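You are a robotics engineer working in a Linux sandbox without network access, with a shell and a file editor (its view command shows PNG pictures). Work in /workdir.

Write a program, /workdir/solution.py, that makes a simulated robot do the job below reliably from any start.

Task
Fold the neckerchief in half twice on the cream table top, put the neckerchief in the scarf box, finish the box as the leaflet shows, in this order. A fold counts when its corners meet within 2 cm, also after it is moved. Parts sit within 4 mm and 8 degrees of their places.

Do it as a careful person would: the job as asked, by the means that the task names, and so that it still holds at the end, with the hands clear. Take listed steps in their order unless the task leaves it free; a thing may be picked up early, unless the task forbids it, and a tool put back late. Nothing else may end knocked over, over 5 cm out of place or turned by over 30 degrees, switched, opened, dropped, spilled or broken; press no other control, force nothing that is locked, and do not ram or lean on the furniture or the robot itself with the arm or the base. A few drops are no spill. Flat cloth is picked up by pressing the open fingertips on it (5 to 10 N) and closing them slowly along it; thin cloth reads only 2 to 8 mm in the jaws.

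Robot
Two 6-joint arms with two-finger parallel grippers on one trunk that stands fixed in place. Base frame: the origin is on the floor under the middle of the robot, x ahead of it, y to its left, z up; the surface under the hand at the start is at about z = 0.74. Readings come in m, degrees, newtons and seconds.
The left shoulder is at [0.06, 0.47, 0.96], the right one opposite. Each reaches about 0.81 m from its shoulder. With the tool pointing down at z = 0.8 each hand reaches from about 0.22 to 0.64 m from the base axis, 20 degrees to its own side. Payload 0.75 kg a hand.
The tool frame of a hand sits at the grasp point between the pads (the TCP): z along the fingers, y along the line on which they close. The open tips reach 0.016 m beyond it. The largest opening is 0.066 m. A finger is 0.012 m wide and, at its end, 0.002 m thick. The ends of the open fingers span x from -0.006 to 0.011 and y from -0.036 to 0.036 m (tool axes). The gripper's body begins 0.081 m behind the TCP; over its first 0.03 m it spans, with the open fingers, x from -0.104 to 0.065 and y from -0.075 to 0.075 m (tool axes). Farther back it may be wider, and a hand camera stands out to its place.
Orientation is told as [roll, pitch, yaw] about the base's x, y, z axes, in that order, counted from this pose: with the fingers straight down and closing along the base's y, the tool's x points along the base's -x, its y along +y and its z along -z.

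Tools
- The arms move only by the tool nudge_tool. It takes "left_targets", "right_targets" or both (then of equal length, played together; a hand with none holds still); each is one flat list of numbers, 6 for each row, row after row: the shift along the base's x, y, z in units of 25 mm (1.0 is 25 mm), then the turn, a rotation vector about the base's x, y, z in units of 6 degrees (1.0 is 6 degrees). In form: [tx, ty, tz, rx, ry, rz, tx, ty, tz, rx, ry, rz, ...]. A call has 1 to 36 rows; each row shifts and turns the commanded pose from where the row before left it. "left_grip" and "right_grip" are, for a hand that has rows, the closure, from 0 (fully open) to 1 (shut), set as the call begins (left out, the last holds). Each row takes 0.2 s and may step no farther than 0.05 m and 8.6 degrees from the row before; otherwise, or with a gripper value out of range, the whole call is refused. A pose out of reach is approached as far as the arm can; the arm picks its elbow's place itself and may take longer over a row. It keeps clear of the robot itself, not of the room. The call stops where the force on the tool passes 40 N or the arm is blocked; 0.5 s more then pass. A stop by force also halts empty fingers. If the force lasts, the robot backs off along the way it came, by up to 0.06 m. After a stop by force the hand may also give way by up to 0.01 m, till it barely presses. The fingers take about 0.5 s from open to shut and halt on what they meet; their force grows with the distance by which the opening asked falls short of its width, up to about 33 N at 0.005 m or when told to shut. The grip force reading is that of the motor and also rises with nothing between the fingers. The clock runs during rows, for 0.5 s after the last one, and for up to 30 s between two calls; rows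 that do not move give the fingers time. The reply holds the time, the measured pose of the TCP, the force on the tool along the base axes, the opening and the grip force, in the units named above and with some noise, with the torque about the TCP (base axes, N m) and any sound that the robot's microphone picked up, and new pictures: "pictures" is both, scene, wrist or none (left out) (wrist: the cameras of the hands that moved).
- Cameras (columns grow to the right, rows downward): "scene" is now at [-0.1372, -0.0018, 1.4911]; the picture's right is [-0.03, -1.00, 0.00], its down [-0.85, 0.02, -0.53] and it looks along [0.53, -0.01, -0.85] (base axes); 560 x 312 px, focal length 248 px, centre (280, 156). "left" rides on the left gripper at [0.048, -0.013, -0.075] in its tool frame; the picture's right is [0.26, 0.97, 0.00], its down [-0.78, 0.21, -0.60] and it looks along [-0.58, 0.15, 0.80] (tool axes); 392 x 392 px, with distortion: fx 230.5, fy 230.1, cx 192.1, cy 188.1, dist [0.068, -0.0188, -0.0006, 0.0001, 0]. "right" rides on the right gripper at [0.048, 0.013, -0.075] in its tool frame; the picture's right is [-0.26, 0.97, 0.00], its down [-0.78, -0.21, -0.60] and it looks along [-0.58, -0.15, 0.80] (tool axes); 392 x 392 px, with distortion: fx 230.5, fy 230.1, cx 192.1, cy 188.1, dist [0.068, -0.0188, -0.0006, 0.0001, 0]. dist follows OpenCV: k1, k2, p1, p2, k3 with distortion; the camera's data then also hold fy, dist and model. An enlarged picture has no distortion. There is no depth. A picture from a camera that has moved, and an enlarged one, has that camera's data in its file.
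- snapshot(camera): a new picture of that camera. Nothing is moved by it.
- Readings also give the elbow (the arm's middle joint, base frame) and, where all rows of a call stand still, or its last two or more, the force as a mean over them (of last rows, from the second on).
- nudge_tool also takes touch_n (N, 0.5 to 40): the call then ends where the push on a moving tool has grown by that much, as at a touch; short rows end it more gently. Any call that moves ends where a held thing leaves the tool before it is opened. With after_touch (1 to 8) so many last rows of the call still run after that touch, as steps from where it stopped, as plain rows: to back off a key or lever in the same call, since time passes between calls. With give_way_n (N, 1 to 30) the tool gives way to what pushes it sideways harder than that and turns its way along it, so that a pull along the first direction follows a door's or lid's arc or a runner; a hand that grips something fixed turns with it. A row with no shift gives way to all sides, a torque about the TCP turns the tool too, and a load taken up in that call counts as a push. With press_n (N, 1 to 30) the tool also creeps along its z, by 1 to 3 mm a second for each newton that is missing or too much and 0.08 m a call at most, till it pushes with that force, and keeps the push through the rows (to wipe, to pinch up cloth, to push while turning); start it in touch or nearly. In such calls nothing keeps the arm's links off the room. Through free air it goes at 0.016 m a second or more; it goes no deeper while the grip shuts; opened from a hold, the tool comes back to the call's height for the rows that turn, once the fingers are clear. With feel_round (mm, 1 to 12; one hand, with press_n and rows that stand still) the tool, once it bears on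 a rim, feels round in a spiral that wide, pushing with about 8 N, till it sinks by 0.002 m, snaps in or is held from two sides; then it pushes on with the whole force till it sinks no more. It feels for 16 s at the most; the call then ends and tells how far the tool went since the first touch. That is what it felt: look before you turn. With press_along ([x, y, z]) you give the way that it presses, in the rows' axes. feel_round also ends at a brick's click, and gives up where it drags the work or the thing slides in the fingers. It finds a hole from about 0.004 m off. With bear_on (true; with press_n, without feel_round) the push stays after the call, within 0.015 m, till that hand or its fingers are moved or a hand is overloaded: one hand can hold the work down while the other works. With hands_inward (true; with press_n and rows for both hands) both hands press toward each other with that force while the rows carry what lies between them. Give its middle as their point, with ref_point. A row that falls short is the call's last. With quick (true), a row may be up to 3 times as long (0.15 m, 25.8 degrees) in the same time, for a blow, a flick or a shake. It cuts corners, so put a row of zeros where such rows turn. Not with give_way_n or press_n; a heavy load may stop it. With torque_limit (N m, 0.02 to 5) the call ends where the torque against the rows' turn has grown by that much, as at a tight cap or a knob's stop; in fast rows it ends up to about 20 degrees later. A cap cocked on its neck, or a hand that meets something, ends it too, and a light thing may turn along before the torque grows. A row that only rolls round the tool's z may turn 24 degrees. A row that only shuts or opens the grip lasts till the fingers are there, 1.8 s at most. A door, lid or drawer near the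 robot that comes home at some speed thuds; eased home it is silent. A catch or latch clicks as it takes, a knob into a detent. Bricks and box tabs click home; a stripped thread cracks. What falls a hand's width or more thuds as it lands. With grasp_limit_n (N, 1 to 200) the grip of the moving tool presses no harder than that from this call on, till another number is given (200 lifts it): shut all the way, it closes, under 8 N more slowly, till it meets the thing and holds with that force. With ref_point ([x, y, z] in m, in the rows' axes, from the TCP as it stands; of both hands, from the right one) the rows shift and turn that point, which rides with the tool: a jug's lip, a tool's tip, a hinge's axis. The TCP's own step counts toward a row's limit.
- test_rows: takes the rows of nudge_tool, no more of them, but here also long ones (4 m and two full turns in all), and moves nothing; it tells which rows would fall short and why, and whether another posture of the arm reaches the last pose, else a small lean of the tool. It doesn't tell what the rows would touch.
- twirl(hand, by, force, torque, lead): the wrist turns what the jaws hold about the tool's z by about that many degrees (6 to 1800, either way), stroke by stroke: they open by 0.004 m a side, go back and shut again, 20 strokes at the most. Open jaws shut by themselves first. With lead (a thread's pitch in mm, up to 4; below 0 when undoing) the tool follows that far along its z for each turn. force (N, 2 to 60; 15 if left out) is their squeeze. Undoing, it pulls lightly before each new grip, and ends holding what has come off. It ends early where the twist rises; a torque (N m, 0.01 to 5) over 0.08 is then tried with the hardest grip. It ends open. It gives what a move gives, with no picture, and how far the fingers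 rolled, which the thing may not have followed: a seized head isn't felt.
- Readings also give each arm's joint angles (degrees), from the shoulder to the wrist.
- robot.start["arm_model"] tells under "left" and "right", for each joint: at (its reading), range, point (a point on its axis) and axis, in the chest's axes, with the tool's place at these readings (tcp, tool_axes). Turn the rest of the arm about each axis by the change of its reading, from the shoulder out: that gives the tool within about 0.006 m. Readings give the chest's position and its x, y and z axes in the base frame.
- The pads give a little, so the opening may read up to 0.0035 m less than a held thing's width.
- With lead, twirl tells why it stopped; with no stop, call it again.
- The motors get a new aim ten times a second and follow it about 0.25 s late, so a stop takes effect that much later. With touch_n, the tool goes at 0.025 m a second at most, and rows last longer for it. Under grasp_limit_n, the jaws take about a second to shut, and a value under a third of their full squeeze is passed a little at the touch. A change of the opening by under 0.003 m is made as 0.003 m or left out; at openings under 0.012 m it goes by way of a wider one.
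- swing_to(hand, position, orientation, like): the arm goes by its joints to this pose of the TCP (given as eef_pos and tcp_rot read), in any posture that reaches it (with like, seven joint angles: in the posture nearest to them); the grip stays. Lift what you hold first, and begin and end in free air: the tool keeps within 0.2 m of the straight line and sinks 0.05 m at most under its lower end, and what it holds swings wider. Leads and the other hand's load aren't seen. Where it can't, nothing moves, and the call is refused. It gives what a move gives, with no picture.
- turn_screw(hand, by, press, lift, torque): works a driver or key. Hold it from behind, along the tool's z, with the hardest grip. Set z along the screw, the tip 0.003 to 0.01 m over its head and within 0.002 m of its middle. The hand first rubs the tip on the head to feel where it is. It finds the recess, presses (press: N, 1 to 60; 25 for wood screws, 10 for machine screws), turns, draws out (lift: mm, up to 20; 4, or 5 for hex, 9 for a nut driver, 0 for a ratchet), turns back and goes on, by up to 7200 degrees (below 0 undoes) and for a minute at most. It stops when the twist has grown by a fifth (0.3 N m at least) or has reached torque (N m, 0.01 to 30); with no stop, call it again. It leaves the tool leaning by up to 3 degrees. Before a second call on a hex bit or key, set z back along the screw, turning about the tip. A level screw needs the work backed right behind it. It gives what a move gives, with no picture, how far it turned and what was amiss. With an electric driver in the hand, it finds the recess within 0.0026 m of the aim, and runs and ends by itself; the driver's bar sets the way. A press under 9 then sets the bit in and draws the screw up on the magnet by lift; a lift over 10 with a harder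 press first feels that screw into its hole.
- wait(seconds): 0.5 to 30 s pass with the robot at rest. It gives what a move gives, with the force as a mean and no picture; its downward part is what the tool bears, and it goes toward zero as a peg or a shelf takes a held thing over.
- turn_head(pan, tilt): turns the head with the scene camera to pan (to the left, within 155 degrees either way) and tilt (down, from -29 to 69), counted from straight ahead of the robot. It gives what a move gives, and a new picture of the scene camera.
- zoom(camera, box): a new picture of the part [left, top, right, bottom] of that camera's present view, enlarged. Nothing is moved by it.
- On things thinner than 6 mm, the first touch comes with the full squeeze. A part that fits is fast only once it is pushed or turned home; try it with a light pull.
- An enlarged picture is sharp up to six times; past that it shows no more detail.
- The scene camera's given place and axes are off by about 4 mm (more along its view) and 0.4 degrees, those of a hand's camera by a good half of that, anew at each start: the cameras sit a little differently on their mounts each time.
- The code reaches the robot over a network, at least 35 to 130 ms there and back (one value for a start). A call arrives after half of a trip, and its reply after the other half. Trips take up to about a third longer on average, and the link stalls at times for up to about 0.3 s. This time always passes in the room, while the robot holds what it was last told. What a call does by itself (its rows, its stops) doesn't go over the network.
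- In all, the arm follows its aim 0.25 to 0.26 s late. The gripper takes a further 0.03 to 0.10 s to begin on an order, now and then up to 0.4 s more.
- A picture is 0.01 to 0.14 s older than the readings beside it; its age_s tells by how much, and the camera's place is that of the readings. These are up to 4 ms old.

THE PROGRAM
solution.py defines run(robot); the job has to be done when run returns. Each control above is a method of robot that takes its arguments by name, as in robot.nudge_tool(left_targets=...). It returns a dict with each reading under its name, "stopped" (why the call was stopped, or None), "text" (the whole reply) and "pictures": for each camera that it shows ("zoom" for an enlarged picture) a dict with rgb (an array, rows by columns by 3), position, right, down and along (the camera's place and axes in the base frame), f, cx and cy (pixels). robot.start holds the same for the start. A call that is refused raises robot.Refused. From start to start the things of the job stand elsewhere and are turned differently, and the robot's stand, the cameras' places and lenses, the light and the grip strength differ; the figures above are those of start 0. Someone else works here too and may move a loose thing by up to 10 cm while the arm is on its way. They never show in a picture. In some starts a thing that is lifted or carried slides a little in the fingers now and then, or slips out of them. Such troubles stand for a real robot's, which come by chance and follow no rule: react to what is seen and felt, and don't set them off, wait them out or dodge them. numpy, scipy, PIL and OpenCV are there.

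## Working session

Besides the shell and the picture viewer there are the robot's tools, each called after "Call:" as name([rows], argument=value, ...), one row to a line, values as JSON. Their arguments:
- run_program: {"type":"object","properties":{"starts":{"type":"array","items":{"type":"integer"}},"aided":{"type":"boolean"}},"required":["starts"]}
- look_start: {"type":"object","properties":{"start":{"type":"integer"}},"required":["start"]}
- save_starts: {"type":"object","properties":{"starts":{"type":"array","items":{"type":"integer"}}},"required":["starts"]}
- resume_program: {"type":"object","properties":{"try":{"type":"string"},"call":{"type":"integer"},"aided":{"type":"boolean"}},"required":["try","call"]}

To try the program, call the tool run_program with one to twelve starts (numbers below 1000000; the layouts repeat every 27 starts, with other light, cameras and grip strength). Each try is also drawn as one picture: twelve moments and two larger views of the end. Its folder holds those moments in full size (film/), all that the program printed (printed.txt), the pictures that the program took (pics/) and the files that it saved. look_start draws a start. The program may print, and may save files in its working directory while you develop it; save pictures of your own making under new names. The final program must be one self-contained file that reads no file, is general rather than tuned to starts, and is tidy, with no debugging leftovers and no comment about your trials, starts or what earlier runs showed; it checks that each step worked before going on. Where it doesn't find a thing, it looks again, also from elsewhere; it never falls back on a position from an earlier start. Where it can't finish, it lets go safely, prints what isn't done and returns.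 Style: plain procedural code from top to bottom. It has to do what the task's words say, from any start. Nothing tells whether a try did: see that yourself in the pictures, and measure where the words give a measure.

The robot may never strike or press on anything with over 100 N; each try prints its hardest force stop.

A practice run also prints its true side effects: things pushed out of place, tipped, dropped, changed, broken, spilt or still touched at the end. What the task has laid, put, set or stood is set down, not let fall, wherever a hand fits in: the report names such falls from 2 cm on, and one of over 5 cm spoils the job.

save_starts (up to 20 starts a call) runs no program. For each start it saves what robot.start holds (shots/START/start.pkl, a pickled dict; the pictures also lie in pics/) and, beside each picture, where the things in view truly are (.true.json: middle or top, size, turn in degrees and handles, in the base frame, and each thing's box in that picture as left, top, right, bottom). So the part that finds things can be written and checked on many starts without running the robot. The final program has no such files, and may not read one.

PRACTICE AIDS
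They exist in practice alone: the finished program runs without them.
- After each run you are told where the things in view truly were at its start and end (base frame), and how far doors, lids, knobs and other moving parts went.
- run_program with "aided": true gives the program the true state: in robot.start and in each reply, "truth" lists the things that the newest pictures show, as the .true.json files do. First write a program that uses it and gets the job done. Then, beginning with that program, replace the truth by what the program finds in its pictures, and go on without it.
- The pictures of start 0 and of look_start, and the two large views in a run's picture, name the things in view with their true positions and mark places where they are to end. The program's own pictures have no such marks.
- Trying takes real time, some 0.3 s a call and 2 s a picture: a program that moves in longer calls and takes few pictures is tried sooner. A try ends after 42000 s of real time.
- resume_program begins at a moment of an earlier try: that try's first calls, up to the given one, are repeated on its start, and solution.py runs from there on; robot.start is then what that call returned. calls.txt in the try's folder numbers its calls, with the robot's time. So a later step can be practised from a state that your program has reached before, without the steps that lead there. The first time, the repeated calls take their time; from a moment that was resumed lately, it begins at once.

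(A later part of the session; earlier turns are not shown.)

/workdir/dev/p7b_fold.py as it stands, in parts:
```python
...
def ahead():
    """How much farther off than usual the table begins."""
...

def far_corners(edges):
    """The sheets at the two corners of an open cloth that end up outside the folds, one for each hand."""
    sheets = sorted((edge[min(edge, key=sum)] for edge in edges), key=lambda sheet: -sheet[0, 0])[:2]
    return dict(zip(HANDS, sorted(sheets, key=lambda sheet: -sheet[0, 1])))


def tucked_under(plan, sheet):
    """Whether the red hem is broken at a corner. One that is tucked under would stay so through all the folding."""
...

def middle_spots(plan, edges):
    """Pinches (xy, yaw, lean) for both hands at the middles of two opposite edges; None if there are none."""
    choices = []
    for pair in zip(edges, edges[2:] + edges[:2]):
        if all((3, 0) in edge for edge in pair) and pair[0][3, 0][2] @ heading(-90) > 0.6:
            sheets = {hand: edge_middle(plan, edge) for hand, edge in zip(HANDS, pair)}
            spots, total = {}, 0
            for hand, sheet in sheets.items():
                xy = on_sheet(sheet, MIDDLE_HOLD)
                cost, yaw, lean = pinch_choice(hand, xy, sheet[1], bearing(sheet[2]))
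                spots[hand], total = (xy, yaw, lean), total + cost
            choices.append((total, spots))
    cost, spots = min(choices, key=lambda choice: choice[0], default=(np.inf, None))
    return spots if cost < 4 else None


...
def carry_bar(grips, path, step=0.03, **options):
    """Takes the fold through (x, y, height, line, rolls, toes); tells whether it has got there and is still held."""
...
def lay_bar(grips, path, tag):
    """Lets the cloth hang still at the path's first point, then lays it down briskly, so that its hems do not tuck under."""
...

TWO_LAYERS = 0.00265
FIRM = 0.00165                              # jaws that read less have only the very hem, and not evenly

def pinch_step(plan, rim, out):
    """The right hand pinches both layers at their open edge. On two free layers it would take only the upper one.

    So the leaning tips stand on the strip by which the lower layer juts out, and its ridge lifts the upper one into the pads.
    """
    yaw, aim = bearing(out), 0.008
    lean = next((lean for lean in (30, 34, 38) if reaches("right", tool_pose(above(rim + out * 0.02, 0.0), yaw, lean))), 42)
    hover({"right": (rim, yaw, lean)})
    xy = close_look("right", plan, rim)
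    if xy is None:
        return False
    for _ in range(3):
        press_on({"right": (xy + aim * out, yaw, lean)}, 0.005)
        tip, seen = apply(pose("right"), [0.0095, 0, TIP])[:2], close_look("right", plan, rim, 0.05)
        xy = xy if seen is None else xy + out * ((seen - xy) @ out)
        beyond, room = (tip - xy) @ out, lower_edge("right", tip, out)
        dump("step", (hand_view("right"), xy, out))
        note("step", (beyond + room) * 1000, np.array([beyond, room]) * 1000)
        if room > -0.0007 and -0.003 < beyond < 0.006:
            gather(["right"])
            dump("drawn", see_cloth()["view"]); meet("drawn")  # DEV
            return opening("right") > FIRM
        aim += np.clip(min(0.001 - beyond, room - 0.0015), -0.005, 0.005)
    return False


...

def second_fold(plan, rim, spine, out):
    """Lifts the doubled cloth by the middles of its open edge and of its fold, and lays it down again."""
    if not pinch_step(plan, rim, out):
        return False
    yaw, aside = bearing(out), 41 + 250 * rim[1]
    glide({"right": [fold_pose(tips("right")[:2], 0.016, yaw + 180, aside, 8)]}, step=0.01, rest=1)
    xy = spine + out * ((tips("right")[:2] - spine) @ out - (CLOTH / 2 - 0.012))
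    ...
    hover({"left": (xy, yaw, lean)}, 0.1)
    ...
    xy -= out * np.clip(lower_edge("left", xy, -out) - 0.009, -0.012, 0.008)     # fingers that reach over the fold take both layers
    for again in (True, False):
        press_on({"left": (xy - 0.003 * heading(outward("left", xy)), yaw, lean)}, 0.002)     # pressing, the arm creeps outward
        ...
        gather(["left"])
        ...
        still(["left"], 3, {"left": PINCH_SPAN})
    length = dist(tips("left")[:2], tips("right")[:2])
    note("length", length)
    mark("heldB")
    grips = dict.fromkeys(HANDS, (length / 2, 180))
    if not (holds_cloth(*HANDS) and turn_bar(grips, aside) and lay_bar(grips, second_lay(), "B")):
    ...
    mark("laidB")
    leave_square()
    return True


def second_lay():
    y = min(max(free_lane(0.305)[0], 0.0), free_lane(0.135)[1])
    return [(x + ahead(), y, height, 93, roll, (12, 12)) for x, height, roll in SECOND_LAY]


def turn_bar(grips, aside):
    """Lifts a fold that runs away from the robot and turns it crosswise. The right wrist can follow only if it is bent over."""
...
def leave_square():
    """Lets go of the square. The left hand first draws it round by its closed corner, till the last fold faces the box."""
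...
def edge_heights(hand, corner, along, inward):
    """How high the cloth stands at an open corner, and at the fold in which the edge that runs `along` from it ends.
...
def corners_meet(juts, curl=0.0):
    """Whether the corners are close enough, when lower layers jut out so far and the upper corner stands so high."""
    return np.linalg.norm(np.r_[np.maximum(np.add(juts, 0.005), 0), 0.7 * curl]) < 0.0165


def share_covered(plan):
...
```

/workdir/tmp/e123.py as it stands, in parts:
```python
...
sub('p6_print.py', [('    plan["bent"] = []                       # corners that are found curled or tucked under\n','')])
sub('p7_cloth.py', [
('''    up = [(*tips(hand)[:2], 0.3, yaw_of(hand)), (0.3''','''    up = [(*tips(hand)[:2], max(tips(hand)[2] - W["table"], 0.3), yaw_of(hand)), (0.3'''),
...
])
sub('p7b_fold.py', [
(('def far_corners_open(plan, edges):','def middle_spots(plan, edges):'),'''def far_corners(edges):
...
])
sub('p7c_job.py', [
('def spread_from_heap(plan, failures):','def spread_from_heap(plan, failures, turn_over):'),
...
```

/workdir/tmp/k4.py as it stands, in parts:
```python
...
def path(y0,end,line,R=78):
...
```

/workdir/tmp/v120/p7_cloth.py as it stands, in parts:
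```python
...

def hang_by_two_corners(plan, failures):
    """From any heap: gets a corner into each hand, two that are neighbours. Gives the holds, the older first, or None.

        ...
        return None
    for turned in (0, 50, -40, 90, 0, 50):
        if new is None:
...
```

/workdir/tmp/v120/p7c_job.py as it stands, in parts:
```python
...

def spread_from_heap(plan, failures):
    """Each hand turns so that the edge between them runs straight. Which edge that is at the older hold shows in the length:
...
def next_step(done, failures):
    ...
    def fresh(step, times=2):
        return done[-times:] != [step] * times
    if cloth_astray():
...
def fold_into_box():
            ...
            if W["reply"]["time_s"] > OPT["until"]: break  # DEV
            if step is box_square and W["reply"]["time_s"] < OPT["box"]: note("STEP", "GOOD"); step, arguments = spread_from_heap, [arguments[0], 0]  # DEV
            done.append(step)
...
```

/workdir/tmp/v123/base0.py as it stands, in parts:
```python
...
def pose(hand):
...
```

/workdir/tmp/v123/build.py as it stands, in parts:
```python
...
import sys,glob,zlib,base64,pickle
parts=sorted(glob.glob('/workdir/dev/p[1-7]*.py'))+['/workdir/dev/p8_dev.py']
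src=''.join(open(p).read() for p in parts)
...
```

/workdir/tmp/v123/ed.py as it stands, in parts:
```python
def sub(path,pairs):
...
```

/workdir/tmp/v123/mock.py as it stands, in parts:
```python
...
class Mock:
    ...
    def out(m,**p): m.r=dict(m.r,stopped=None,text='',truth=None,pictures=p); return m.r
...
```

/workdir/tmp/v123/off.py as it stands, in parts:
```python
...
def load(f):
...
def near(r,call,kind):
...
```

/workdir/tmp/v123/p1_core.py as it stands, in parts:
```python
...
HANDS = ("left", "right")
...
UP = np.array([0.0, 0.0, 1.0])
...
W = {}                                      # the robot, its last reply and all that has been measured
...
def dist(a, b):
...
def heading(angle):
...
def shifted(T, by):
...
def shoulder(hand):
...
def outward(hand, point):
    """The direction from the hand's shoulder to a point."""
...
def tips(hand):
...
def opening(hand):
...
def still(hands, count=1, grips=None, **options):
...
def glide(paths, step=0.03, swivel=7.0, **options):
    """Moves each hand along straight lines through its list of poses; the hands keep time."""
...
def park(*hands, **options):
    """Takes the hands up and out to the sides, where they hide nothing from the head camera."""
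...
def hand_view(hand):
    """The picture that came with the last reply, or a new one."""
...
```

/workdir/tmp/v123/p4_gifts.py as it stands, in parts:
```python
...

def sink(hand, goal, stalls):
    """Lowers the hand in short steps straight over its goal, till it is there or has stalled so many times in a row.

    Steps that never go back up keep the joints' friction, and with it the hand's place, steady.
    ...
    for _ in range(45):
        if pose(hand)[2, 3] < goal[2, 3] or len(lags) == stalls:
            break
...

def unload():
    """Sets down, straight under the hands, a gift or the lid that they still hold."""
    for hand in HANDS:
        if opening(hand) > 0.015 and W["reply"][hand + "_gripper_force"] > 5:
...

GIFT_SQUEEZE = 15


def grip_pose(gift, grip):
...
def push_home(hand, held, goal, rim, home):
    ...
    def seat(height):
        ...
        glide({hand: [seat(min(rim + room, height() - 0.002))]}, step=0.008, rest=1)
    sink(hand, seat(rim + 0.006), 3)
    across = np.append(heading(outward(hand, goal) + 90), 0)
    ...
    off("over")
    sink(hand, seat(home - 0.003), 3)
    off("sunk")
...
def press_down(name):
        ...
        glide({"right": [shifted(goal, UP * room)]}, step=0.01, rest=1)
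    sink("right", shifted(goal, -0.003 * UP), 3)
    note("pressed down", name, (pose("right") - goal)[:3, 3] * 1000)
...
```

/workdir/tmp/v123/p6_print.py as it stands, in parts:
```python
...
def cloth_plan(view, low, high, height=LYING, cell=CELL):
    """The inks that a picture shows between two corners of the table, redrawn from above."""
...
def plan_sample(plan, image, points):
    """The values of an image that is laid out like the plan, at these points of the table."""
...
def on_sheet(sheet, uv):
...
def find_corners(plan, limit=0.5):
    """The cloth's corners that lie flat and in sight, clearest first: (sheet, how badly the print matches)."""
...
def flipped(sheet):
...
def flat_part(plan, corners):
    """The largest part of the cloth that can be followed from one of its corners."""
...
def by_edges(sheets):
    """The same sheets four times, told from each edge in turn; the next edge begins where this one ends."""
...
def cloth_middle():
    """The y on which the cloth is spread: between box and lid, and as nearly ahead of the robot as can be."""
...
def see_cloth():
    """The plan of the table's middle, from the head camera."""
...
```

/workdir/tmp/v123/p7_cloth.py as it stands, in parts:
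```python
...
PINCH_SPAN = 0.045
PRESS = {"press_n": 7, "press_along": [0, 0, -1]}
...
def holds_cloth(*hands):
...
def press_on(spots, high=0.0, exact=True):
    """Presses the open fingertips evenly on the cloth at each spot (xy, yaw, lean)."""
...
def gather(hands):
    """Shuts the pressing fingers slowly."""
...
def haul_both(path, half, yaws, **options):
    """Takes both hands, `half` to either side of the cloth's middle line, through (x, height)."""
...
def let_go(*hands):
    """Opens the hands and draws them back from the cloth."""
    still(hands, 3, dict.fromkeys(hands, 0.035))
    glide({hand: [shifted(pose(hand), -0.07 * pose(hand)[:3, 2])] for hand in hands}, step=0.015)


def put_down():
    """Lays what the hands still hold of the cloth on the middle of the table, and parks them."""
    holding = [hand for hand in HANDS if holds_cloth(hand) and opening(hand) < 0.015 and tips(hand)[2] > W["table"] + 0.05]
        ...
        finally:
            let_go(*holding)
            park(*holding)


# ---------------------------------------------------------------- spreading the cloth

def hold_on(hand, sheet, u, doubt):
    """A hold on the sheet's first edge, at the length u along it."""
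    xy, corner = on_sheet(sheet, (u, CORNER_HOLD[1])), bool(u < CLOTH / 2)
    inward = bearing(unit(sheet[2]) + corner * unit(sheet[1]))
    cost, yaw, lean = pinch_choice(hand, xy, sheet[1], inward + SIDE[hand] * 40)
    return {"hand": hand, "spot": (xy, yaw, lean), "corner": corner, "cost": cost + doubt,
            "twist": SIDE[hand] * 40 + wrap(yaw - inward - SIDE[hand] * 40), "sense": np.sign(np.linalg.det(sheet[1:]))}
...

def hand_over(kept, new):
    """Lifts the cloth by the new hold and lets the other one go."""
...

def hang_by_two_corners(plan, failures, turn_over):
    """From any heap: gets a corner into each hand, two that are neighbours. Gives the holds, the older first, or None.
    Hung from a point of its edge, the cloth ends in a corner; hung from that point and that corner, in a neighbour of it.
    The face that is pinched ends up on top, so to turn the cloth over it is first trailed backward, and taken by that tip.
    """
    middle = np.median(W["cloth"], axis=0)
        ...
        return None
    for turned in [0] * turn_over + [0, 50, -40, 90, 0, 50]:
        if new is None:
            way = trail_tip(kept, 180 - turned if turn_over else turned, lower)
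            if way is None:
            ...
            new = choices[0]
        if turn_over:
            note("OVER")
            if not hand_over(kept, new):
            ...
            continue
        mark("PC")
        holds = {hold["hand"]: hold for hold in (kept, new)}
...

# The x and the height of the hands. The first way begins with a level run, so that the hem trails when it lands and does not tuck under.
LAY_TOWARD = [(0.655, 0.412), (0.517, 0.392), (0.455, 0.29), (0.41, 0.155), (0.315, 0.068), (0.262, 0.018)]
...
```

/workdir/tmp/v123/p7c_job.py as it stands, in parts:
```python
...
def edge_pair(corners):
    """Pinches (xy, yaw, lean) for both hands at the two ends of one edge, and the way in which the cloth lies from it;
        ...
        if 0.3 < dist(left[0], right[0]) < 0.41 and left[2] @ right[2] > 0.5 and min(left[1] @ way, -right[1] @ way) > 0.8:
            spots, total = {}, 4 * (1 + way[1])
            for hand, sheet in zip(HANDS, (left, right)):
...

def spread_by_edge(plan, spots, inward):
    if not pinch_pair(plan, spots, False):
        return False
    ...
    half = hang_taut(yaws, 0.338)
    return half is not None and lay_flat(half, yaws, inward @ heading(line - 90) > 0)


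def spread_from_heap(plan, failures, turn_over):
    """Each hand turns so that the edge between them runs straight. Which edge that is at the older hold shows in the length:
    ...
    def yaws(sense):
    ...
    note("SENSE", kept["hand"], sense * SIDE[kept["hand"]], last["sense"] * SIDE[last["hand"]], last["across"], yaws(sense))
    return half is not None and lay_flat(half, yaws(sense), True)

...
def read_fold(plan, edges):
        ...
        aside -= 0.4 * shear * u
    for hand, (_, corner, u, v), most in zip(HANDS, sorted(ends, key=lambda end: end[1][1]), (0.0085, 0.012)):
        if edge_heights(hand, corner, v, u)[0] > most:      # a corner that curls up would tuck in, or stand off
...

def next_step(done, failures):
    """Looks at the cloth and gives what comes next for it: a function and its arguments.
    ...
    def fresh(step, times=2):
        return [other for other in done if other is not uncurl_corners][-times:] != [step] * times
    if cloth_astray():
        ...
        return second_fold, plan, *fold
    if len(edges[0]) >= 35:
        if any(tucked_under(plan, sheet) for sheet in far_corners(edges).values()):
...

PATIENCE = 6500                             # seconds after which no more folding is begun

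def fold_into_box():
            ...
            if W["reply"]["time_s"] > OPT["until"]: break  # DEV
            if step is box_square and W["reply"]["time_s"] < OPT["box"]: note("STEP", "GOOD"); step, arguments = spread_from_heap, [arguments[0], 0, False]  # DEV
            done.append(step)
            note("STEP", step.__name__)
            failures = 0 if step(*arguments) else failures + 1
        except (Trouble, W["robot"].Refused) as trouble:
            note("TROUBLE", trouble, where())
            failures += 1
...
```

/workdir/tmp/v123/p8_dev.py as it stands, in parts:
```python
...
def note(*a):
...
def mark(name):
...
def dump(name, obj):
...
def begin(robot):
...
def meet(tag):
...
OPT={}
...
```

```bash
cd /workdir; cat tmp/f8.py; cat tmp/ld.py; cat tmp/seq.py; cat dev/off.py | head -70; cat dev/ed.py
```

```text
import sys; sys.path.insert(0,'/workdir/dev')
from off import *
import off,re
def cs(l): return np.array([float(x) for x in l.split('[')[1].split(']')[0].split()]).reshape(4,3)*1000-[0,0,740]
def dot(v,xy,h=.008):
    plan=cloth_plan(v,xy-.03,xy+.03,h,.0005)
    n,lab,st,cen=cv2.connectedComponentsWithStats((plan['ink']>.45).astype(np.uint8))
    C=[plan['low']+cen[k][::-1]*plan['cell'] for k in range(1,n) if 150<st[k,4]<1000]
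    if not C: return None
    return project(v,above(min(C,key=lambda c:dist(c,xy)),h))
R=[]
for run in sys.argv[1:]:
 for d in sorted(glob.glob('/workdir/runs/%s_start*'%run),key=lambda d:int(d.split('start')[1])):
    L=open(d+'/log.txt').read().split('\n'); last=None; o=None; r=run+'_'+d.split('start')[1]
    for i,l in enumerate(L):
        p=l.split()
        if len(p)<4: continue
        if p[2]=='STATE' and p[3]!='MEET': last=cs(l); o=None
        if p[2]=='STEP' and p[3]=='first_fold': flat=last
        if p[2]=='STEP' and p[3]=='second_fold':
            far=np.argsort(-flat[:,0])[:2]; far=far[np.argsort(-flat[far,1])]; nr=[k for k in np.argsort(-flat[:,1]) if k not in far]
            o=[far[0],nr[0],nr[1],far[1]]
        if o is None: continue
        if p[2]=='pinched' and 'right' in l: wr=float(re.findall(r'[\d.]+',l)[-1])*1e4
        if p[2]=='pinched' and 'left' in l:
            w=float(re.findall(r'[\d.]+',l)[-1])*1e4; call=p[1][1:]
            (v,xy,out),T=load(near(r,call,'spine')); v0=load(near(r,call,'close_left'))[0][0]
            P=v['tool']; tip=apply(P,[0,0,TIP]); lat=unit(P[:2,1]); g=tip[:2]+.02*out
            a,b=dot(v0,g),dot(v,g); t=''
            if a is not None and b is not None:
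                A=np.zeros((3,3)); B=np.zeros(3)
                for vv,px in((v0,a),(v,b)): u=unit(rays(vv,px)); M=np.eye(3)-np.outer(u,u); A+=M; B+=M@vv['T'][:3,3]
                X=np.linalg.solve(A,B); t='tri lat %4.1f out %4.1f z %4.1f'%((X-tip)[:2]@lat*1e3,(X-tip)[:2]@out*1e3,(X[2]-W['table'])*1e3)
            for vv,px in((v0,a),(v,b)):
                if px is not None: X=on_level(vv,px,.008); t+=' | %4.1f %4.1f'%((X-tip)[:2]@lat*1e3,(X-tip)[:2]@out*1e3)
            R.append(['L%3.0f R%2.0f %-7s%4s %s'%(w,wr,r,call,t),''])
        if p[2]=='hangB' and p[3]!='MEET': c=cs(l)[o]; R[-1][1]+=' tw %3.0f %3.0f sh %3.0f'%(c[3,1]-c[0,1],c[2,1]-c[1,1],(c[0,1]+c[3,1]-c[1,1]-c[2,1])/2)
        if p[2]=='laidB' and p[3]=='MEET': R[-1][1]+=' => '+p[-1]
print('\n'.join(sorted(a+b for a,b in R)))
import sys; sys.path.insert(0,'/workdir/dev')
from off import *
import re
ims=[]; lo,hi=int(sys.argv[1]),int(sys.argv[2])
for run in sys.argv[3:]:
 for d in sorted(glob.glob('/workdir/runs/%s_start*'%run),key=lambda d:int(d.split('start')[1])):
    r=run+'_'+d.split('start')[1]; laid=None; T=[]
    for l in open(d+'/log.txt'):
        p=l.split()
        if len(p)<4: continue
        if p[2]=='STEP': T=[]; laid=None; S='E'
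        if p[2]=='taut': T.append('%d'%float(re.findall(r'[\d.]+',l)[-1]))
        if p[2]=='SENSE': S='%s K%+d D%+d x%s'%(p[3][0],float(p[4]),float(p[5]),p[6])
        if p[2]=='LAID' and p[3]!='MEET': laid=p[1][1:]
        if p[2]=='NODES' and laid:
            if lo<=int(p[4])<=hi:
                v,Tr=load(near(r,laid,'laid')); im=plan_of(v,(.2,-.27),(.7,.27),.002,.0022)[0][::-1,::-1].copy()
                cv2.putText(im,'%s:%s n%s'%(r,laid,p[4]),(2,12),0,.42,(0,0,0),1); cv2.putText(im,S+' '+'/'.join(T),(2,26),0,.42,(0,0,0),1); ims.append(im)
            laid=None
print(len(ims)); montage('tmp/a.png',ims[:30],6,1)
import sys,glob,re,numpy as np
N={'spread_from_heap':'H','spread_by_edge':'E','first_fold':'F1','second_fold':'F2','box_square':'BOX','fetch_cloth':'fetch','uncurl_corners':'UC','GOOD':'GOOD'}
def cs(l): return np.array([float(x) for x in l.split('[')[1].split(']')[0].split()])
for run in sys.argv[1:]:
 for d in sorted(glob.glob('/workdir/runs/%s_start*'%run),key=lambda d:int(d.split('start')[1])):
    out=[]; t0=None; res=''
    for l in open(d+'/log.txt'):
        p=l.split()
        if len(p)<4: continue
        if p[2]=='STEP':
            out.append(('@%s '%p[0] if t0 is None else '')+N.get(p[3],p[3])); t0=float(p[0])
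        if not out: continue
        if p[2]=='STATE' and p[3]!='MEET':
            c=cs(l).reshape(4,3)*1000; o=float(p[-1]); out[-1]+='%d'%(float(p[0])-t0) if out[-1][-1]=='H' else ''
            if o>.8: k=np.argsort(-c[:,0])[:2]; k=k[np.argsort(c[k,1])]; out[-1]+=':%d/z%d,%d'%(nodes,*(c[k,2]-740))
            elif 'F' not in out[-1]: out[-1]+=':x'
        if p[2]=='NODES': nodes=int(p[4])
        if p[2]=='STATE' and p[3]=='MEET' and 'F2' in out[-1]: out[-1]+=':'+p[-1]
        if p[2]=='STATE' and p[3]=='MEET' and 'F1' in out[-1]: out[-1]+=':%s,%s'%tuple(re.findall(r'\((\d+),',l))
        if p[2]=='ONCE': out[-1]+='[%d %d %d%s]'%(*cs(l)[:3].round(),' S'*int(cs(l)[3]))
        if p[2]=='LOW': out[-1]+='L%d'%round(cs(l)[0])
        if p[2]=='TROUBLE': out[-1]+='!'
    print(d.split('start')[1],' '.join(out))
"""offline helper: from off import *"""
import glob,pickle,json,sys
for _p in sorted(glob.glob('/workdir/dev/p[1-7]*.py')): exec(compile(open(_p).read(),_p,'exec'))
np.set_printoptions(precision=3,suppress=True,linewidth=200)
def note(*a): print(*a)
def mark(*a): pass
def dump(*a): pass
def meet(*a): pass
def loadpic(base):
    p=json.load(open(base+'.json')); p['rgb']=cv2.imread(base+'.png')[...,::-1].copy()
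    for k in('position','right','down','along'): p[k]=np.array(p[k])
    return p
def start(s):
    d=pickle.load(open(f'/workdir/shots/{s}/start.pkl','rb'))
    W.update(reply=d,table=.74,scene={'mount':np.eye(4)}); load_arms(d)
    v=view_of(d['pictures']['scene'],'scene'); learn_tint(v); W['overview']=v
    T={t['name']:t for t in json.load(open(f'/workdir/shots/{s}/pics/000_scene.true.json'))['things'] if 'centre' in t}
    return v,T
def load(f):
    obj,st,T=pickle.load(open(f,'rb')); W.update(st); return obj,T
def montage(path,ims,cols,sc=1):
    ims=[cv2.resize(np.ascontiguousarray(i),None,fx=sc,fy=sc,interpolation=cv2.INTER_AREA if sc<1 else cv2.INTER_CUBIC) if sc!=1 else i for i in ims]
    ims=[np.dstack([i]*3) if i.ndim==2 else i for i in ims]
    H=max(i.shape[0] for i in ims); Wd=max(i.shape[1] for i in ims)
    ims=[cv2.copyMakeBorder(np.ascontiguousarray(i),0,H-i.shape[0]+2,0,Wd-i.shape[1]+2,0) for i in ims]
    while len(ims)%cols: ims.append(ims[0]*0)
    cv2.imwrite(path,np.vstack([np.hstack(ims[i:i+cols]) for i in range(0,len(ims),cols)])[...,::-1])
def draw_corners(v,plan,corners,T=None,sc=1.0):
    lo=plan['low']; hi=lo+np.array(plan['ink'].shape)*plan['cell']; c=.0015/sc
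    im=plan_of(v,lo,hi,.002,c)[0][::-1,::-1].copy()
    def px(p): q=(np.asarray(p)[:2]-lo)/c; return (int(im.shape[1]-1-q[1]),int(im.shape[0]-1-q[0]))
    for sh,m in corners:
        for k in (1,2): cv2.line(im,px(sh[0]),px(sh[0]+.07*sh[k]),(0,255,0) if m<.5 else (0,160,255),1)
        cv2.putText(im,'%.2f'%m,px(sh[0]),0,.45,(0,0,0),1)
    if T and 'neckerchief' in T:
        for p in T['neckerchief']['own_corners']: cv2.circle(im,px(p),3,(0,255,255),1)
    return im
def draw_nodes(v,plan,sheets,T=None,sc=1.0):
    im=draw_corners(v,plan,[],T,sc); lo=plan['low']; c=.0015/sc
    def px(p): q=(np.asarray(p)[:2]-lo)/c; return (int(im.shape[1]-1-q[1]),int(im.shape[0]-1-q[0]))
    for n,sh in sheets.items():
        p=on_sheet(sh,NODES[list(n)])
        for k in (1,2): cv2.line(im,px(p-.012*sh[k]),px(p+.012*sh[k]),(0,255,0),1)
    return im
def margins(grips,path,show=True):
    worst={}
    for h in HANDS:
        poses=[bar_poses(grips,*p)[h] for p in path]; q=solve_arm(h,poses[0],None,-30); out=[]
        for A,B in zip(poses,poses[1:]):
            Q=[]
            for t in np.linspace(0,1,7)[1:]:
                q=None if q is None else solve_arm(h,between(A,B,t),q,-60)
                if q is not None: Q.append(np.degrees(q))
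            if q is None: out.append((-99,'X')); continue
            Q=np.array(Q); c=clearance(gripper_points(B,0),np.array([PLATE]))
            m=[Q[:,2].min()-20,Q[:,4].min()-8,126-Q[:,4].max(),175-abs(Q[:,5]).max(),175-abs(Q[:,3]).max(),c*1000,70-Q[:,1].max()]
            out.append((round(min(m)),'espRfPh'[int(np.argmin(m))]))
        if show: print(h,' '.join('%d%s'%o for o in out))
        worst[h]=min(out)
    return worst
def run_dir(r): return '/workdir/runs/%s_start%s'%tuple(r.split('_'))
def zoom_at(d,call):
    """the zoom picture taken at (or last before) this call; W must be loaded"""
    z=[int(l.split()[0]) for l in open(d+'/calls.txt') if l.split()[-1]=='zoom']; P=sorted(glob.glob(d+'/pics/*_zoom.png'),key=lambda f:int(f.split('/')[-1].split('_')[0]))
    k=max(i for i,c in enumerate(z) if c<=call)
    return view_of(loadpic(P[k][:-4]),'scene')
def near(r,call,kind):
    F=[f for f in glob.glob(run_dir(r)+'/[0-9]*_%s.pkl'%kind) if int(f.split('/')[-1].split('_')[0])<=int(call)]
    return max(F,key=lambda f:int(f.split('/')[-1].split('_')[0]))
def sub(path,pairs):
    path='/workdir/dev/'+path; s=open(path).read()
    for a,b in pairs:
        if isinstance(a,tuple):
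            i=s.index(a[0]); j=s.index(a[1],i) if a[1] else len(s); s=s[:i]+b+s[j:]
        else:
            assert a in s,a; s=s.replace(a,b)
    open(path,'w').write(s)
```

```bash
cd /workdir; cat > tmp/ih.py <<'E'
import sys; sys.path.insert(0,'/workdir/dev')
from off import *
import re,time
from multiprocessing import Pool
cv2.setNumThreads(1)
def f(a):
    r,laid,n,st=a; t=time.process_time()
    v,Tr=load(near(r,laid,'laid')); plan=cloth_plan(v,np.array([.2,cloth_middle()-.3]),np.array([.68,cloth_middle()+.3]))
    cs=[s for s,_ in find_corners(plan,.4)]; E=by_edges(flat_part(plan,cs)); t=time.process_time()-t
    rows=''; tk=''
    if E[0]:
        e=min(E,key=lambda e:next(iter(e.values()))[2][0]); rows=''.join(str(sum((i,j) in e for i in range(7))) for j in range(7))
        if len(e)>20: tk=''.join('T' if tucked_under(plan,s) else '-' for s in far_corners(E).values())
    tk2=''
    if n>=35:
        v,Tr=load(near(r,int(st)+2,'state')); plan=cloth_plan(v,np.array([.2,cloth_middle()-.3]),np.array([.68,cloth_middle()+.3]))
        E2=by_edges(flat_part(plan,[s for s,_ in find_corners(plan,.4)])); tk2=''.join('T' if tucked_under(plan,s) else '-' for s in far_corners(E2).values())
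    return n,len(E[0]),rows,tk,tk2,t
J=[]
for run in sys.argv[1:]:
 for d in sorted(glob.glob('/workdir/runs/%s_start*'%run)):
    r=run+'_'+d.split('start')[1]; laid=None
    for l in open(d+'/log.txt'):
        p=l.split()
        if len(p)<4: continue
        if p[2]=='STEP': laid=None
        if p[2]=='LAID' and p[3]!='MEET': laid=p[1][1:]
        if p[2]=='NODES' and laid: J.append((r,laid,int(p[4]),p[1][1:])); laid=None
with Pool(2) as P: R=sorted(P.map(f,J))
print('cpu',np.mean([r[-1] for r in R]))
print(' | '.join('%d<%d %s %s>%s'%r[:5] for r in R))
E
time OMP_NUM_THREADS=1 python3 tmp/ih.py 123
```

```text
cpu 2.099679162
0<0  > | 0<0  > | 0<0  > | 1<0  > | 9<2 1100000 > | 18<0  > | 21<17 4443200 > | 24<17 4443200 > | 26<14 3333200 > | 26<15 3334200 > | 28<19 5444200 > | 29<0  > | 29<17 3444200 > | 30<16 4244200 > | 30<19 5543200 > | 31<15 3424200 > | 32<16 4433200 > | 33<17 3434300 > | 35<4 2200000 >-T | 36<20 4445300 >-T | 36<24 6664200 T->-- | 37<20 3445220 >-- | 38<24 6644220 T->T- | 38<27 6755220 T->T- | 40<20 5553200 >-T | 40<22 5544220 -T>-T | 40<23 5555300 -->-- | 41<25 7745200 T->T- | 42<26 7755200 -->-- | 45<24 6654210 -T>-T | 45<29 7765220 -->-- | 47<24 6754200 T->T- | 47<26 7764200 -->-- | 47<26 7764200 -->-- | 47<27 7754220 -->-- | 48<24 7654200 -->-- | 48<25 6764200 T->T- | 48<25 6764200 TT>TT | 49<25 7744210 -->-- | 49<25 7754200 -->-- | 49<25 7763200 -T>-T | 49<26 7755110 -->-- | 49<26 7764200 -->-- | 49<26 7764200 -->-- | 49<26 7764200 -->-- | 49<26 7764200 T->T- | 49<27 7754220 -->-- | 49<27 7755210 T->T- | 49<30 7755330 -->-- | 49<30 7766310 -->--
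real	1m38.579s
user	2m57.511s
sys	0m11.880s
```

```bash
cd /workdir; cat > tmp/sk.py <<'E'
import glob,re,sys
for run in sys.argv[1:]:
 for d in sorted(glob.glob('/workdir/runs/%s_start*'%run)):
    S=[]
    for l in open(d+'/log.txt'):
        p=l.split()
        if len(p)<3: continue
        if p[2]=='sink':
            n=[float(x) for x in re.findall(r'-?\d+\.?\d*',l.split('sink')[1])]; S.append('%d:%d'%(round(n[2]),round(n[5])))
        elif S and p[2] in('set','over','sunk','pressed'):
            if p[2]!='over': print(d[14:].replace('start',''),p[2],' '.join(S[-9:]))
            S=[]
E
python3 tmp/sk.py 119 123 | head -60
```

```text
119_27 set 9:3 6:4 6:7 5:8
119_27 set 13:3 10:3 7:3 6:4 6:7
119_27 set 8:3 6:5 6:8 5:10
119_27 set 7:5 6:7 6:7
119_29 set 9:2 7:3 4:6 4:17 1:17 -1:17
119_29 set 9:3 5:3 4:7 4:13
119_29 set 6:4 3:5 4:9 3:10
119_29 set 9:2 6:4 6:7 6:9
119_30 set 10:3 7:2 6:7 6:10
119_30 set 8:2 6:5 6:8 6:11
119_30 set 8:2 8:3 5:4 5:8 5:8
119_30 set 10:4 8:3 7:3 6:5
119_31 set 10:20 8:20 5:20 3:20 2:28 2:32
119_31 set 9:3 8:5
119_31 set 6:5 7:9
119_31 set 10:4 10:8 10:8
119_31 sunk 17:2 14:3 12:3 8:2 5:2 3:6 3:6 3:9 3:11
119_31 set 11:2 8:3 6:5 6:9
119_31 sunk 14:4 12:3 9:3 5:3 3:4 3:9 3:13 3:14
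119_31 set 9:1 8:4 8:6
119_31 sunk 17:2 14:4 11:3 8:3 6:4 3:5 3:10 3:11 2:16
119_31 sunk 15:2 13:4 8:2 4:3 3:6 3:11 3:14
119_31 sunk 15:3 13:3 9:2 7:3 4:4 3:8 3:13 2:16
119_31 set 9:1 7:3 6:4 6:8
119_31 sunk 19:0 16:1 13:2 10:2 8:4 6:4 5:11 5:16 5:23
119_32 set 7:2 6:4 6:7
119_32 set 13:3 10:3 8:4 8:7 8:8
119_32 set 8:4 6:4 6:6 6:9
119_33 set 14:2 12:3 8:2 6:4 6:7 5:10
119_33 set 7:2 6:4 5:7
119_33 set 10:3 7:3 4:6 4:10 4:16
119_33 set 9:2 4:2 4:6 4:12
119_34 set 9:3 8:3 8:6
119_34 set 8:3 6:6 6:8 5:13
119_34 set 7:5 6:6 5:6 5:9
119_34 set 7:4 6:6 6:9
119_35 set 7:4 6:13 4:18 4:28 4:4
119_35 set 12:2 9:2 6:3 6:4 5:7
119_35 set 9:3 9:3 7:3 7:6 6:7
119_37 set 11:14 9:14 7:14 4:14 2:14 1:18 1:21 1:28
119_37 set 10:3 6:4 6:8 6:10
119_37 set 11:3 8:2 5:3 3:4 3:8 3:9
119_37 set 8:4 6:4 6:4 6:4
119_45 set 7:2 7:7 7:7
119_45 set 7:2 7:7 7:9
119_45 set 7:3 6:5 6:8
119_45 set 8:3 7:6 7:10 7:13
119_45 set 8:4 5:4 5:7 5:8
119_45 set 12:3 10:3 4:2 5:5 4:8
119_45 sunk 17:3 14:3 11:3 11:4 7:3 5:5 4:8 4:12 4:17
119_45 set 9:3 6:4 6:2 4:5 4:5 2:7 2:8 2:10
119_45 sunk 16:4 12:4 11:6 7:3 3:3 1:6 1:10 1:17 1:19
119_45 set 10:3 7:1 5:6 5:7 4:10
119_45 sunk 13:6 12:8 11:12 8:8 5:9 3:8 3:11 2:14 2:17
119_45 pressed 17:2 14:2 14:8 14:12 14:15
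119_45 set 9:3 9:5 8:8
119_45 sunk 16:3 13:2 12:4 11:8 7:4 4:4 3:7 3:11 3:16
119_45 sunk 16:3 13:4 13:5 12:9 5:2 3:4 3:7 2:10 2:14
119_45 sunk 17:4 14:3 12:3 9:2 6:3 3:5 3:10 3:13 2:15
119_45 set 12:2 8:1 7:4 7:8
```

```bash
cd /workdir; cat > tmp/e124.py <<'E'
import sys; sys.path.insert(0,'/workdir/dev')
from ed import sub
sub('p4_gifts.py',[
('''def sink(hand, goal, stalls):
    """Lowers the hand in short steps straight over its goal, till it is there or has stalled so many times in a row.
''','''def sink(hand, goal, stalls, force=14):
    """Lowers the hand in short steps straight over its goal, till it is there, has stalled so often in a row, or presses so hard.
'''),
('''        if pose(hand)[2, 3] < goal[2, 3] or len(lags) == stalls:''','''        if pose(hand)[2, 3] < goal[2, 3] or len(lags) == stalls or W["reply"][hand + "_ft_force"][2] > force:'''),
('sink(hand, seat(rim + 0.006), 3)','sink(hand, seat(rim + 0.006), 3, PUSH)'),
('sink(hand, seat(home - 0.003), 3)','sink(hand, seat(home - 0.003), 3, PUSH)'),
('sink("right", shifted(goal, -0.003 * UP), 3)','sink("right", shifted(goal, -0.003 * UP), 3, PUSH)'),
('GIFT_SQUEEZE = 15\n','GIFT_SQUEEZE = 15\nPUSH = 25                                   # the most that a gift is pushed into its pocket with\n'),
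])
sub('p7_cloth.py',[
(('def hand_over','def hang_by_two_corners'),''),
('def hang_by_two_corners(plan, failures, turn_over):','def hang_by_two_corners(plan, failures):'),
('''    The face that is pinched ends up on top, so to turn the cloth over it is first trailed backward, and taken by that tip.
''',''),
('[0] * turn_over + [0, 50, -40, 90, 0, 50]','(0, 50, -40, 90, 0, 50)'),
('180 - turned if turn_over else turned','turned'),
(('        if turn_over:\n','        mark("PC")'),''),
('''    still(hands, 3, dict.fromkeys(hands, 0.035))
    glide({hand: [shifted(pose(hand), -0.07 * pose(hand)[:3, 2])] for hand in hands}, step=0.015)
''','''    still(hands, 3, dict.fromkeys(hands, 0.035))
    try:
        glide({hand: [shifted(pose(hand), -0.07 * pose(hand)[:3, 2])] for hand in hands}, step=0.015)
    except Trouble:
        park(*hands)
'''),
('''            let_go(*holding)
            park(*holding)
''','''            let_go(*holding)
            park(*holding)


def free_the_hands():
    """After a step that was cut short: sets down whatever the hands hold, and parks them."""
    for step in (unload, put_down, put_down):
        try:
            step()
        except (Trouble, W["robot"].Refused) as trouble:
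            print(f"While freeing the hands: {trouble}")
'''),
(('# The x and the height of the hands.',None),'''# The x and the height of the hands. A lay begins with a level run, so that the hem trails when it lands and does not tuck under.
LAY_TOWARD = [(0.655, 0.412), (0.517, 0.392), (0.455, 0.29), (0.41, 0.155), (0.315, 0.068), (0.262, 0.018)]
LAY_AWAY = [(0.18, 0.412), (0.328, 0.392), (0.4, 0.29), (0.445, 0.155), (0.54, 0.1), (0.59, 0.09)]
TAKE_UP = [(0.3, 0.1), (0.42, 0.3), (0.5, 0.41)]


def fling(approach, lay, half, yaws):
    """Lets the cloth hang still where the lay begins, and then lays it briskly."""
    reach = shoulder("left")[0] + np.sqrt(0.7 ** 2 - (shoulder("left")[1] + abs(cloth_middle()) - half) ** 2)
    approach, lay = ([(min(x + ahead(), reach), height) for x, height in path] for path in (approach, lay))
    return haul_both(approach + lay[:1], half, yaws, rest=10) and haul_both(lay[1:], half, yaws, brisk=True, rest=2)


def far_corners(edges):
    """The sheets at the two corners of an open cloth that end up outside the folds, one for each hand; v runs toward the robot."""
    sheets = sorted((edge[min(edge, key=sum)] for edge in edges), key=lambda sheet: -sheet[0, 0])[:2]
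    sheets = [sheet if sheet[2, 0] < sheet[1, 0] else flipped(sheet) for sheet in sheets]
    return dict(zip(HANDS, sorted(sheets, key=lambda sheet: -sheet[0, 1])))


def tucked_under(plan, sheet):
    """Whether the red hem is broken at a corner. One that is tucked under would stay so through all the folding."""
    red = plan_sample(plan, plan["red"], on_sheet(sheet, np.moveaxis(np.mgrid[-0.02:0.056:0.0005, -0.02:0.056:0.0005], 0, -1))) > 0.5
    parts = cv2.connectedComponents(cv2.erode(red.astype(np.uint8), cv2.getStructuringElement(cv2.MORPH_ELLIPSE, (5, 5))))[1]
    return not np.intersect1d(parts[-1, :72], parts[:72, -1]).any()


def far_part():
    """Of a cloth that is laid but still held: whether its far part lies flat, and whether it does right out to its corners."""
    plan = see_cloth()
    edges = by_edges(flat_part(plan, [sheet for sheet, _ in find_corners(plan, 0.4)]))
    flat = any(sum(j < 2 and sheet[2, 0] < -0.7 for (_, j), sheet in edge.items()) > 12 for edge in edges)
    dump("laid", plan["view"]); meet("LAID"); note("FAR", len(edges[0]), "".join("-T"[int(tucked_under(plan, sheet))] for sheet in far_corners(edges).values()) if flat else "x")  # DEV
    return flat, flat and not any(tucked_under(plan, sheet) for sheet in far_corners(edges).values())


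def leave_corners(half, yaws):
    """Lets go of the near corners so that they spread out."""
    x = LAY_TOWARD[-1][0] + ahead()
    way = "bc"[int(W["reply"]["time_s"] * 10) % 2]; note("RELEASE", way)  # DEV
    if way == "b":
        haul_both([(x, 0.04)], half, yaws, rest=1)
    else:
        for inward, height in ((0.008, 0.011), (0.015, 0.006), (0.0, 0.006)):
            haul_both([(x, height)], half - inward, yaws)
    let_go(*HANDS)


def lay_flat(half, yaws, tries=3):
    """Lays out toward the robot the cloth that hangs taut from two corners.

    Far corners that tuck under each time are bent. The cloth is then laid the other way, to be taken by them next.
    """
    approach, flat = [], True
    W["laid away"] = False
    for _ in range(tries):
        if not fling(approach, LAY_TOWARD, half, yaws):
            return False
        approach, (flat, clean) = TAKE_UP, far_part()
        if clean:
            break
    else:
        W["laid away"] = flat
    if not W["laid away"]:
        leave_corners(half, yaws)
        return True
    note("AWAY", tries)
    if not fling(approach + [(0.3, 0.45)], LAY_AWAY, half, yaws):
        return False
    dump("away", see_cloth()["view"]); meet("FLUNG")  # DEV
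    haul_both([(tips("left")[0] - 0.03, 0.06)], half, yaws)
    let_go(*HANDS)
    return True
'''),
])
sub('p7b_fold.py',[
(('def far_corners','def middle_spots'),''),
('''TWO_LAYERS = 0.00265
FIRM = 0.00165 ''','''FIRM = 0.00195 '''),
('''        press_on({"right": (xy + aim * out, yaw, lean)}, 0.005)
''','''        press_on({"right": (xy + aim * out + 0.0033 * heading(yaw - 90), yaw, lean)}, 0.005)    # pressing, the arm creeps outward
'''),
('''            return opening("right") > FIRM
''','''            if opening("right") < FIRM:
                still(["right"], 8, {"right": PINCH_SPAN}, **PRESS)
                return False
            return True
'''),
('''def second_fold(''','''def middle_dot(xy):
    """The white dot on the cloth's middle line that the left hand's picture shows about xy; None if there is none."""
    plan = cloth_plan(hand_view("left"), xy - 0.03, xy + 0.03, 0.008, 0.0005)
    _, _, sizes, middles = cv2.connectedComponentsWithStats((plan["ink"] > 0.45).astype(np.uint8))
    dots = [plan["low"] + middle[::-1] * plan["cell"] for middle, area in zip(middles[1:], sizes[1:, 4]) if 150 < area < 1000]
    return min((dot for dot in dots if dist(dot, xy) < 0.02), key=lambda dot: dist(dot, xy), default=None)


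def second_fold('''),
(('    for again in (True, False):','    length = dist(tips("left")[:2]'),'''    dot = middle_dot(xy + 0.019 * out)
    note("DOT", None if dot is None else np.array([(dot - xy) @ out, (dot - xy) @ heading(yaw + 90)]) * 1000)
    xy = xy if dot is None else dot - 0.0185 * out + 0.002 * heading(yaw + 90)
    press_on({"left": (xy - 0.003 * heading(outward("left", xy)), yaw, lean)}, 0.002)
    dump("spine", (hand_view("left"), xy, out))
    gather(["left"])
'''),
(('    grips = dict.fromkeys(HANDS, (length / 2, 180))','    leave_square()'),'''    grips = dict.fromkeys(HANDS, (length / 2 - 0.0025, 180))
    if not (holds_cloth(*HANDS) and turn_bar(grips, aside) and lay_bar(grips, second_lay(), "B")):
        return False
    meet("laidB")
    mark("laidB")
    relays(length)  # DEV
'''),
('def second_lay():','def second_lay(toe=12):'),
('93, roll, (12, 12))','93, roll, (12, toe))'),
('''    return np.linalg.norm(np.r_[np.maximum(np.add(juts, 0.005), 0), 0.7 * curl]) < 0.0165''',
'''    most = np.interp(W["reply"]["time_s"] / PATIENCE, (0.4, 0.9), (0.0165, 0.021))     # at first, with a margin
    return np.linalg.norm(np.r_[np.maximum(np.add(juts, 0.005), 0), 0.7 * curl]) < most'''),
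])
sub('p7c_job.py',[
('total = {}, 4 * (1 + way[1])','total = {}, 4 * (1 + way[1]) + 6 * (left[2, 0] < 0)'),
('def spread_by_edge(plan, spots, inward):\n','def spread_by_edge(plan, spots, inward, turn_round):\n    """Lifts the cloth by two neighbouring corners and lays it out anew."""\n'),
('lay_flat(half, yaws, inward @ heading(line - 90) > 0)','lay_flat(half, yaws, 0 if turn_round or inward @ heading(line - 90) < 0 else 3)'),
('def spread_from_heap(plan, failures, turn_over):','def spread_from_heap(plan, failures):'),
('hang_by_two_corners(plan, failures, turn_over)','hang_by_two_corners(plan, failures)'),
('lay_flat(half, yaws(sense), True)','lay_flat(half, yaws(sense))'),
('(0.0085, 0.012)','(0.0095, 0.012)'),
('''def next_step(''','''def far_corners_flat(plan, edges):
    """Whether neither of the open cloth's far corners is tucked under or curls up."""
    corners = far_corners(edges)
    if any(tucked_under(plan, sheet) for sheet in corners.values()):
        note("TUCKED")
        return False
    return all([edge_heights(hand, *corners[hand])[0] < most for hand, most in (("right", 0.0075), ("left", 0.01))])


def next_step('''),
('[other for other in done if other is not uncurl_corners][-times:]','done[-times:]'),
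(('    if len(edges[0]) >= 35:','PATIENCE = '),'''    spots = middle_spots(plan, edges) if len(edges[0]) >= 35 and fresh(first_fold) and not W.get("laid away") else None
    if spots is not None and far_corners_flat(plan, edges):
        return first_fold, plan, spots
    pair = edge_pair(corners) if fresh(spread_by_edge, 6) and share_covered(plan) > 0.62 else None
    if pair is not None:
        return spread_by_edge, plan, *pair, spots is not None
    return spread_from_heap, plan, failures


'''),
('[arguments[0], 0, False]','[arguments[0], 0]'),
('''            failures = 0 if step(*arguments) else failures + 1
''','''            failures = 0 if step(*arguments) else failures + 1
            put_down()
'''),
('''            unload()
        put_down()
''','''            free_the_hands()
'''),
])
open('/workdir/dev/p8_dev.py','a').write('''def relays(length):
    dump("inhand", see_cloth()["view"])
    rng = np.random.default_rng(int(W["reply"]["time_s"] * 100))
    for slack, toe in list(zip(rng.permutation([0, .008, .016]), rng.permutation([4, 12, 24])))[:OPT.get("relays", 0)] + [(.005, 12)] * bool(OPT.get("relays")):
        grips, lay = dict.fromkeys(HANDS, ((length - slack) / 2, 180)), second_lay(toe)
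        note("RELAY", slack * 1000, toe)
        if not (carry_bar(grips, [(x + ahead(), lay[0][1], h, 93, roll, (12, toe)) for x, h, roll in ((.34, .08, 45), (.40, .17, 62), (.47, .235, 70), (.605, .235, 76))]) and lay_bar(grips, lay, "X")): return
        meet("laidX"); dump("inhand", see_cloth()["view"])
''')
E
cp -r dev tmp/v123b; python3 tmp/e124.py; grep -n "sink(" dev/p[45]*.py; cat > dev/m_u.py <<'E'
def run(robot):
    begin(robot)
    import glob
    v=pickle.load(open(sorted(glob.glob('/workdir/runs/118_start52/35[6-9]_state.pkl')+glob.glob('/workdir/runs/118_start52/36[0-3]_state.pkl'))[0],'rb'))[0]
    globals()['look_at']=lambda *a,**k:v
    W['left'].setdefault('tint',W['scene']['tint']); W['right'].setdefault('tint',W['scene']['tint'])
    globals()['close_look']=lambda hand,plan,xy,*a:xy
    done=[]; eh=edge_heights
    for tucked,high in ((0,1),(1,0),(0,0),(0,0)):
        globals()['tucked_under']=lambda *a:tucked
        def e2(*a): eh(*a); return high,0
        globals()['edge_heights']=e2; W['robot']._r.r['time_s']+=.1
        step,*a=next_step(done,0); note('STEP',step.__name__); done.append(step); note(step(*a)); put_down()
E
python3 dev/build.py dev/m_u.py runs/118_start52/mark_356_look.pkl; python3 dev/mock.py runs/118_start52/mark_356_look.pkl | tail; grep -E "STEP|AWAY|FAR|RELEASE|LOW|True|False" tmp/mock/log.txt | cut -c1-80
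sed -i '1i OPT["relays"]=3' dev/m_t.py; python3 dev/build.py dev/m_t.py runs/118_start52/mark_385_look.pkl; python3 dev/mock.py runs/118_start52/mark_385_look.pkl | tail; grep -E "RELAY|DOT| bar" tmp/mock/log.txt | cut -c1-120
```

```text
dev/p4_gifts.py:61:def sink(hand, goal, stalls, force=14):
dev/p4_gifts.py:90:    sink(hand, shifted(goal, -0.006 * UP), 2)
dev/p4_gifts.py:99:            sink(hand, shifted(pose(hand), UP * (W["table"] + 0.008 - tips(hand)[2])), 3)
dev/p4_gifts.py:375:    sink(hand, seat(rim + 0.006), 3, PUSH)
dev/p4_gifts.py:382:    sink(hand, seat(home - 0.003), 3, PUSH)
dev/p4_gifts.py:387:        sink(hand, seat(home - 0.003), 3, PUSH)
dev/p4_gifts.py:413:    sink("right", shifted(goal, -0.003 * UP), 3, PUSH)
118_start52 resume at call 356
MOCK 384 left rows 8 q [31. 54. 45. -3. 68. 31.] step [11. 21. 27.  0. 20. 11.]
MOCK 384 right rows 8 q [29. 55. 43.  0. 72. 30.] step [11. 20. 25.  0. 20. 11.]
MOCK 419 left rows 8 q [31. 54. 45. -3. 68. 31.] step [11. 21. 27.  0. 20. 11.]
MOCK 419 right rows 8 q [29. 55. 43.  0. 72. 30.] step [11. 20. 25.  0. 20. 11.]
ok
698 #360 LOW [14. 20.  3.]
698 #364 LOW [ 21.    3.5 -10. ]
698 #366 STEP spread_by_edge
698 #383 AWAY 0
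698 #389 True
698 #391 STEP spread_by_edge
698 #411 FAR 48 TT
698 #414 FAR 48 TT
698 #417 FAR 48 TT
698 #417 AWAY 3
698 #424 True
698 #426 STEP spread_by_edge
698 #446 FAR 48 --
698 #446 RELEASE c
698 #451 True
698 #456 LOW [14. 20.  3.]
698 #460 LOW [ 21.    3.5 -10. ]
698 #462 STEP first_fold
698 #482 True
118_start52 resume at call 385
ok
743 #412 DOT [ 25.621 -15.953]
743 #425 bar [array([-0.,  0., -0.]), array([ 0., -0.,  0.])] [0.0032, 0.0032]
743 #427 bar [array([-0.,  0.,  0.]), array([-0., -0., -0.])] [0.0032, 0.0032]
743 #428 bar [array([-0.,  0., -0.]), array([-0., -0., -0.])] [0.0032, 0.0032]
743 #430 bar [array([ 0., -0.,  0.]), array([0., 0., 0.])] [0.0032, 0.0032]
743 #431 RELAY 8.0 4
743 #432 bar [array([-0., -0., -0.]), array([-0., -0., -0.])] [0.0032, 0.0032]
743 #433 bar [array([-0.,  0., -0.]), array([-0., -0., -0.])] [0.0032, 0.0032]
743 #435 bar [array([ 0., -0.,  0.]), array([0., 0., 0.])] [0.0032, 0.0032]
743 #436 RELAY 16.0 24
743 #437 bar [array([-0., -0., -0.]), array([-0.,  0., -0.])] [0.0032, 0.0032]
743 #438 bar [array([-0.,  0., -0.]), array([-0., -0., -0.])] [0.0032, 0.0032]
743 #440 bar [array([ 0., -0.,  0.]), array([-0., -0., -0.])] [0.0032, 0.0032]
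743 #441 RELAY 0.0 12
743 #442 bar [array([-0., -0., -0.]), array([-0.,  0., -0.])] [0.0032, 0.0032]
743 #443 bar [array([-0.,  0., -0.]), array([-0., -0., -0.])] [0.0032, 0.0032]
743 #445 bar [array([ 0., -0.,  0.]), array([0., 0., 0.])] [0.0032, 0.0032]
743 #446 RELAY 5.0 12
743 #447 bar [array([-0., -0., -0.]), array([-0.,  0., -0.])] [0.0032, 0.0032]
743 #448 bar [array([-0.,  0., -0.]), array([-0., -0., -0.])] [0.0032, 0.0032]
743 #450 bar [array([ 0., -0.,  0.]), array([0., 0., 0.])] [0.0032, 0.0032]
```

```bash
cd /workdir; sed -i '1s/.*/OPT.update(until=1300,box=0,gifts=850,relays=3)/' dev/m_all.py; python3 dev/build.py dev/m_all.py; cp -r dev tmp/v124
```

```text
(no output)
```

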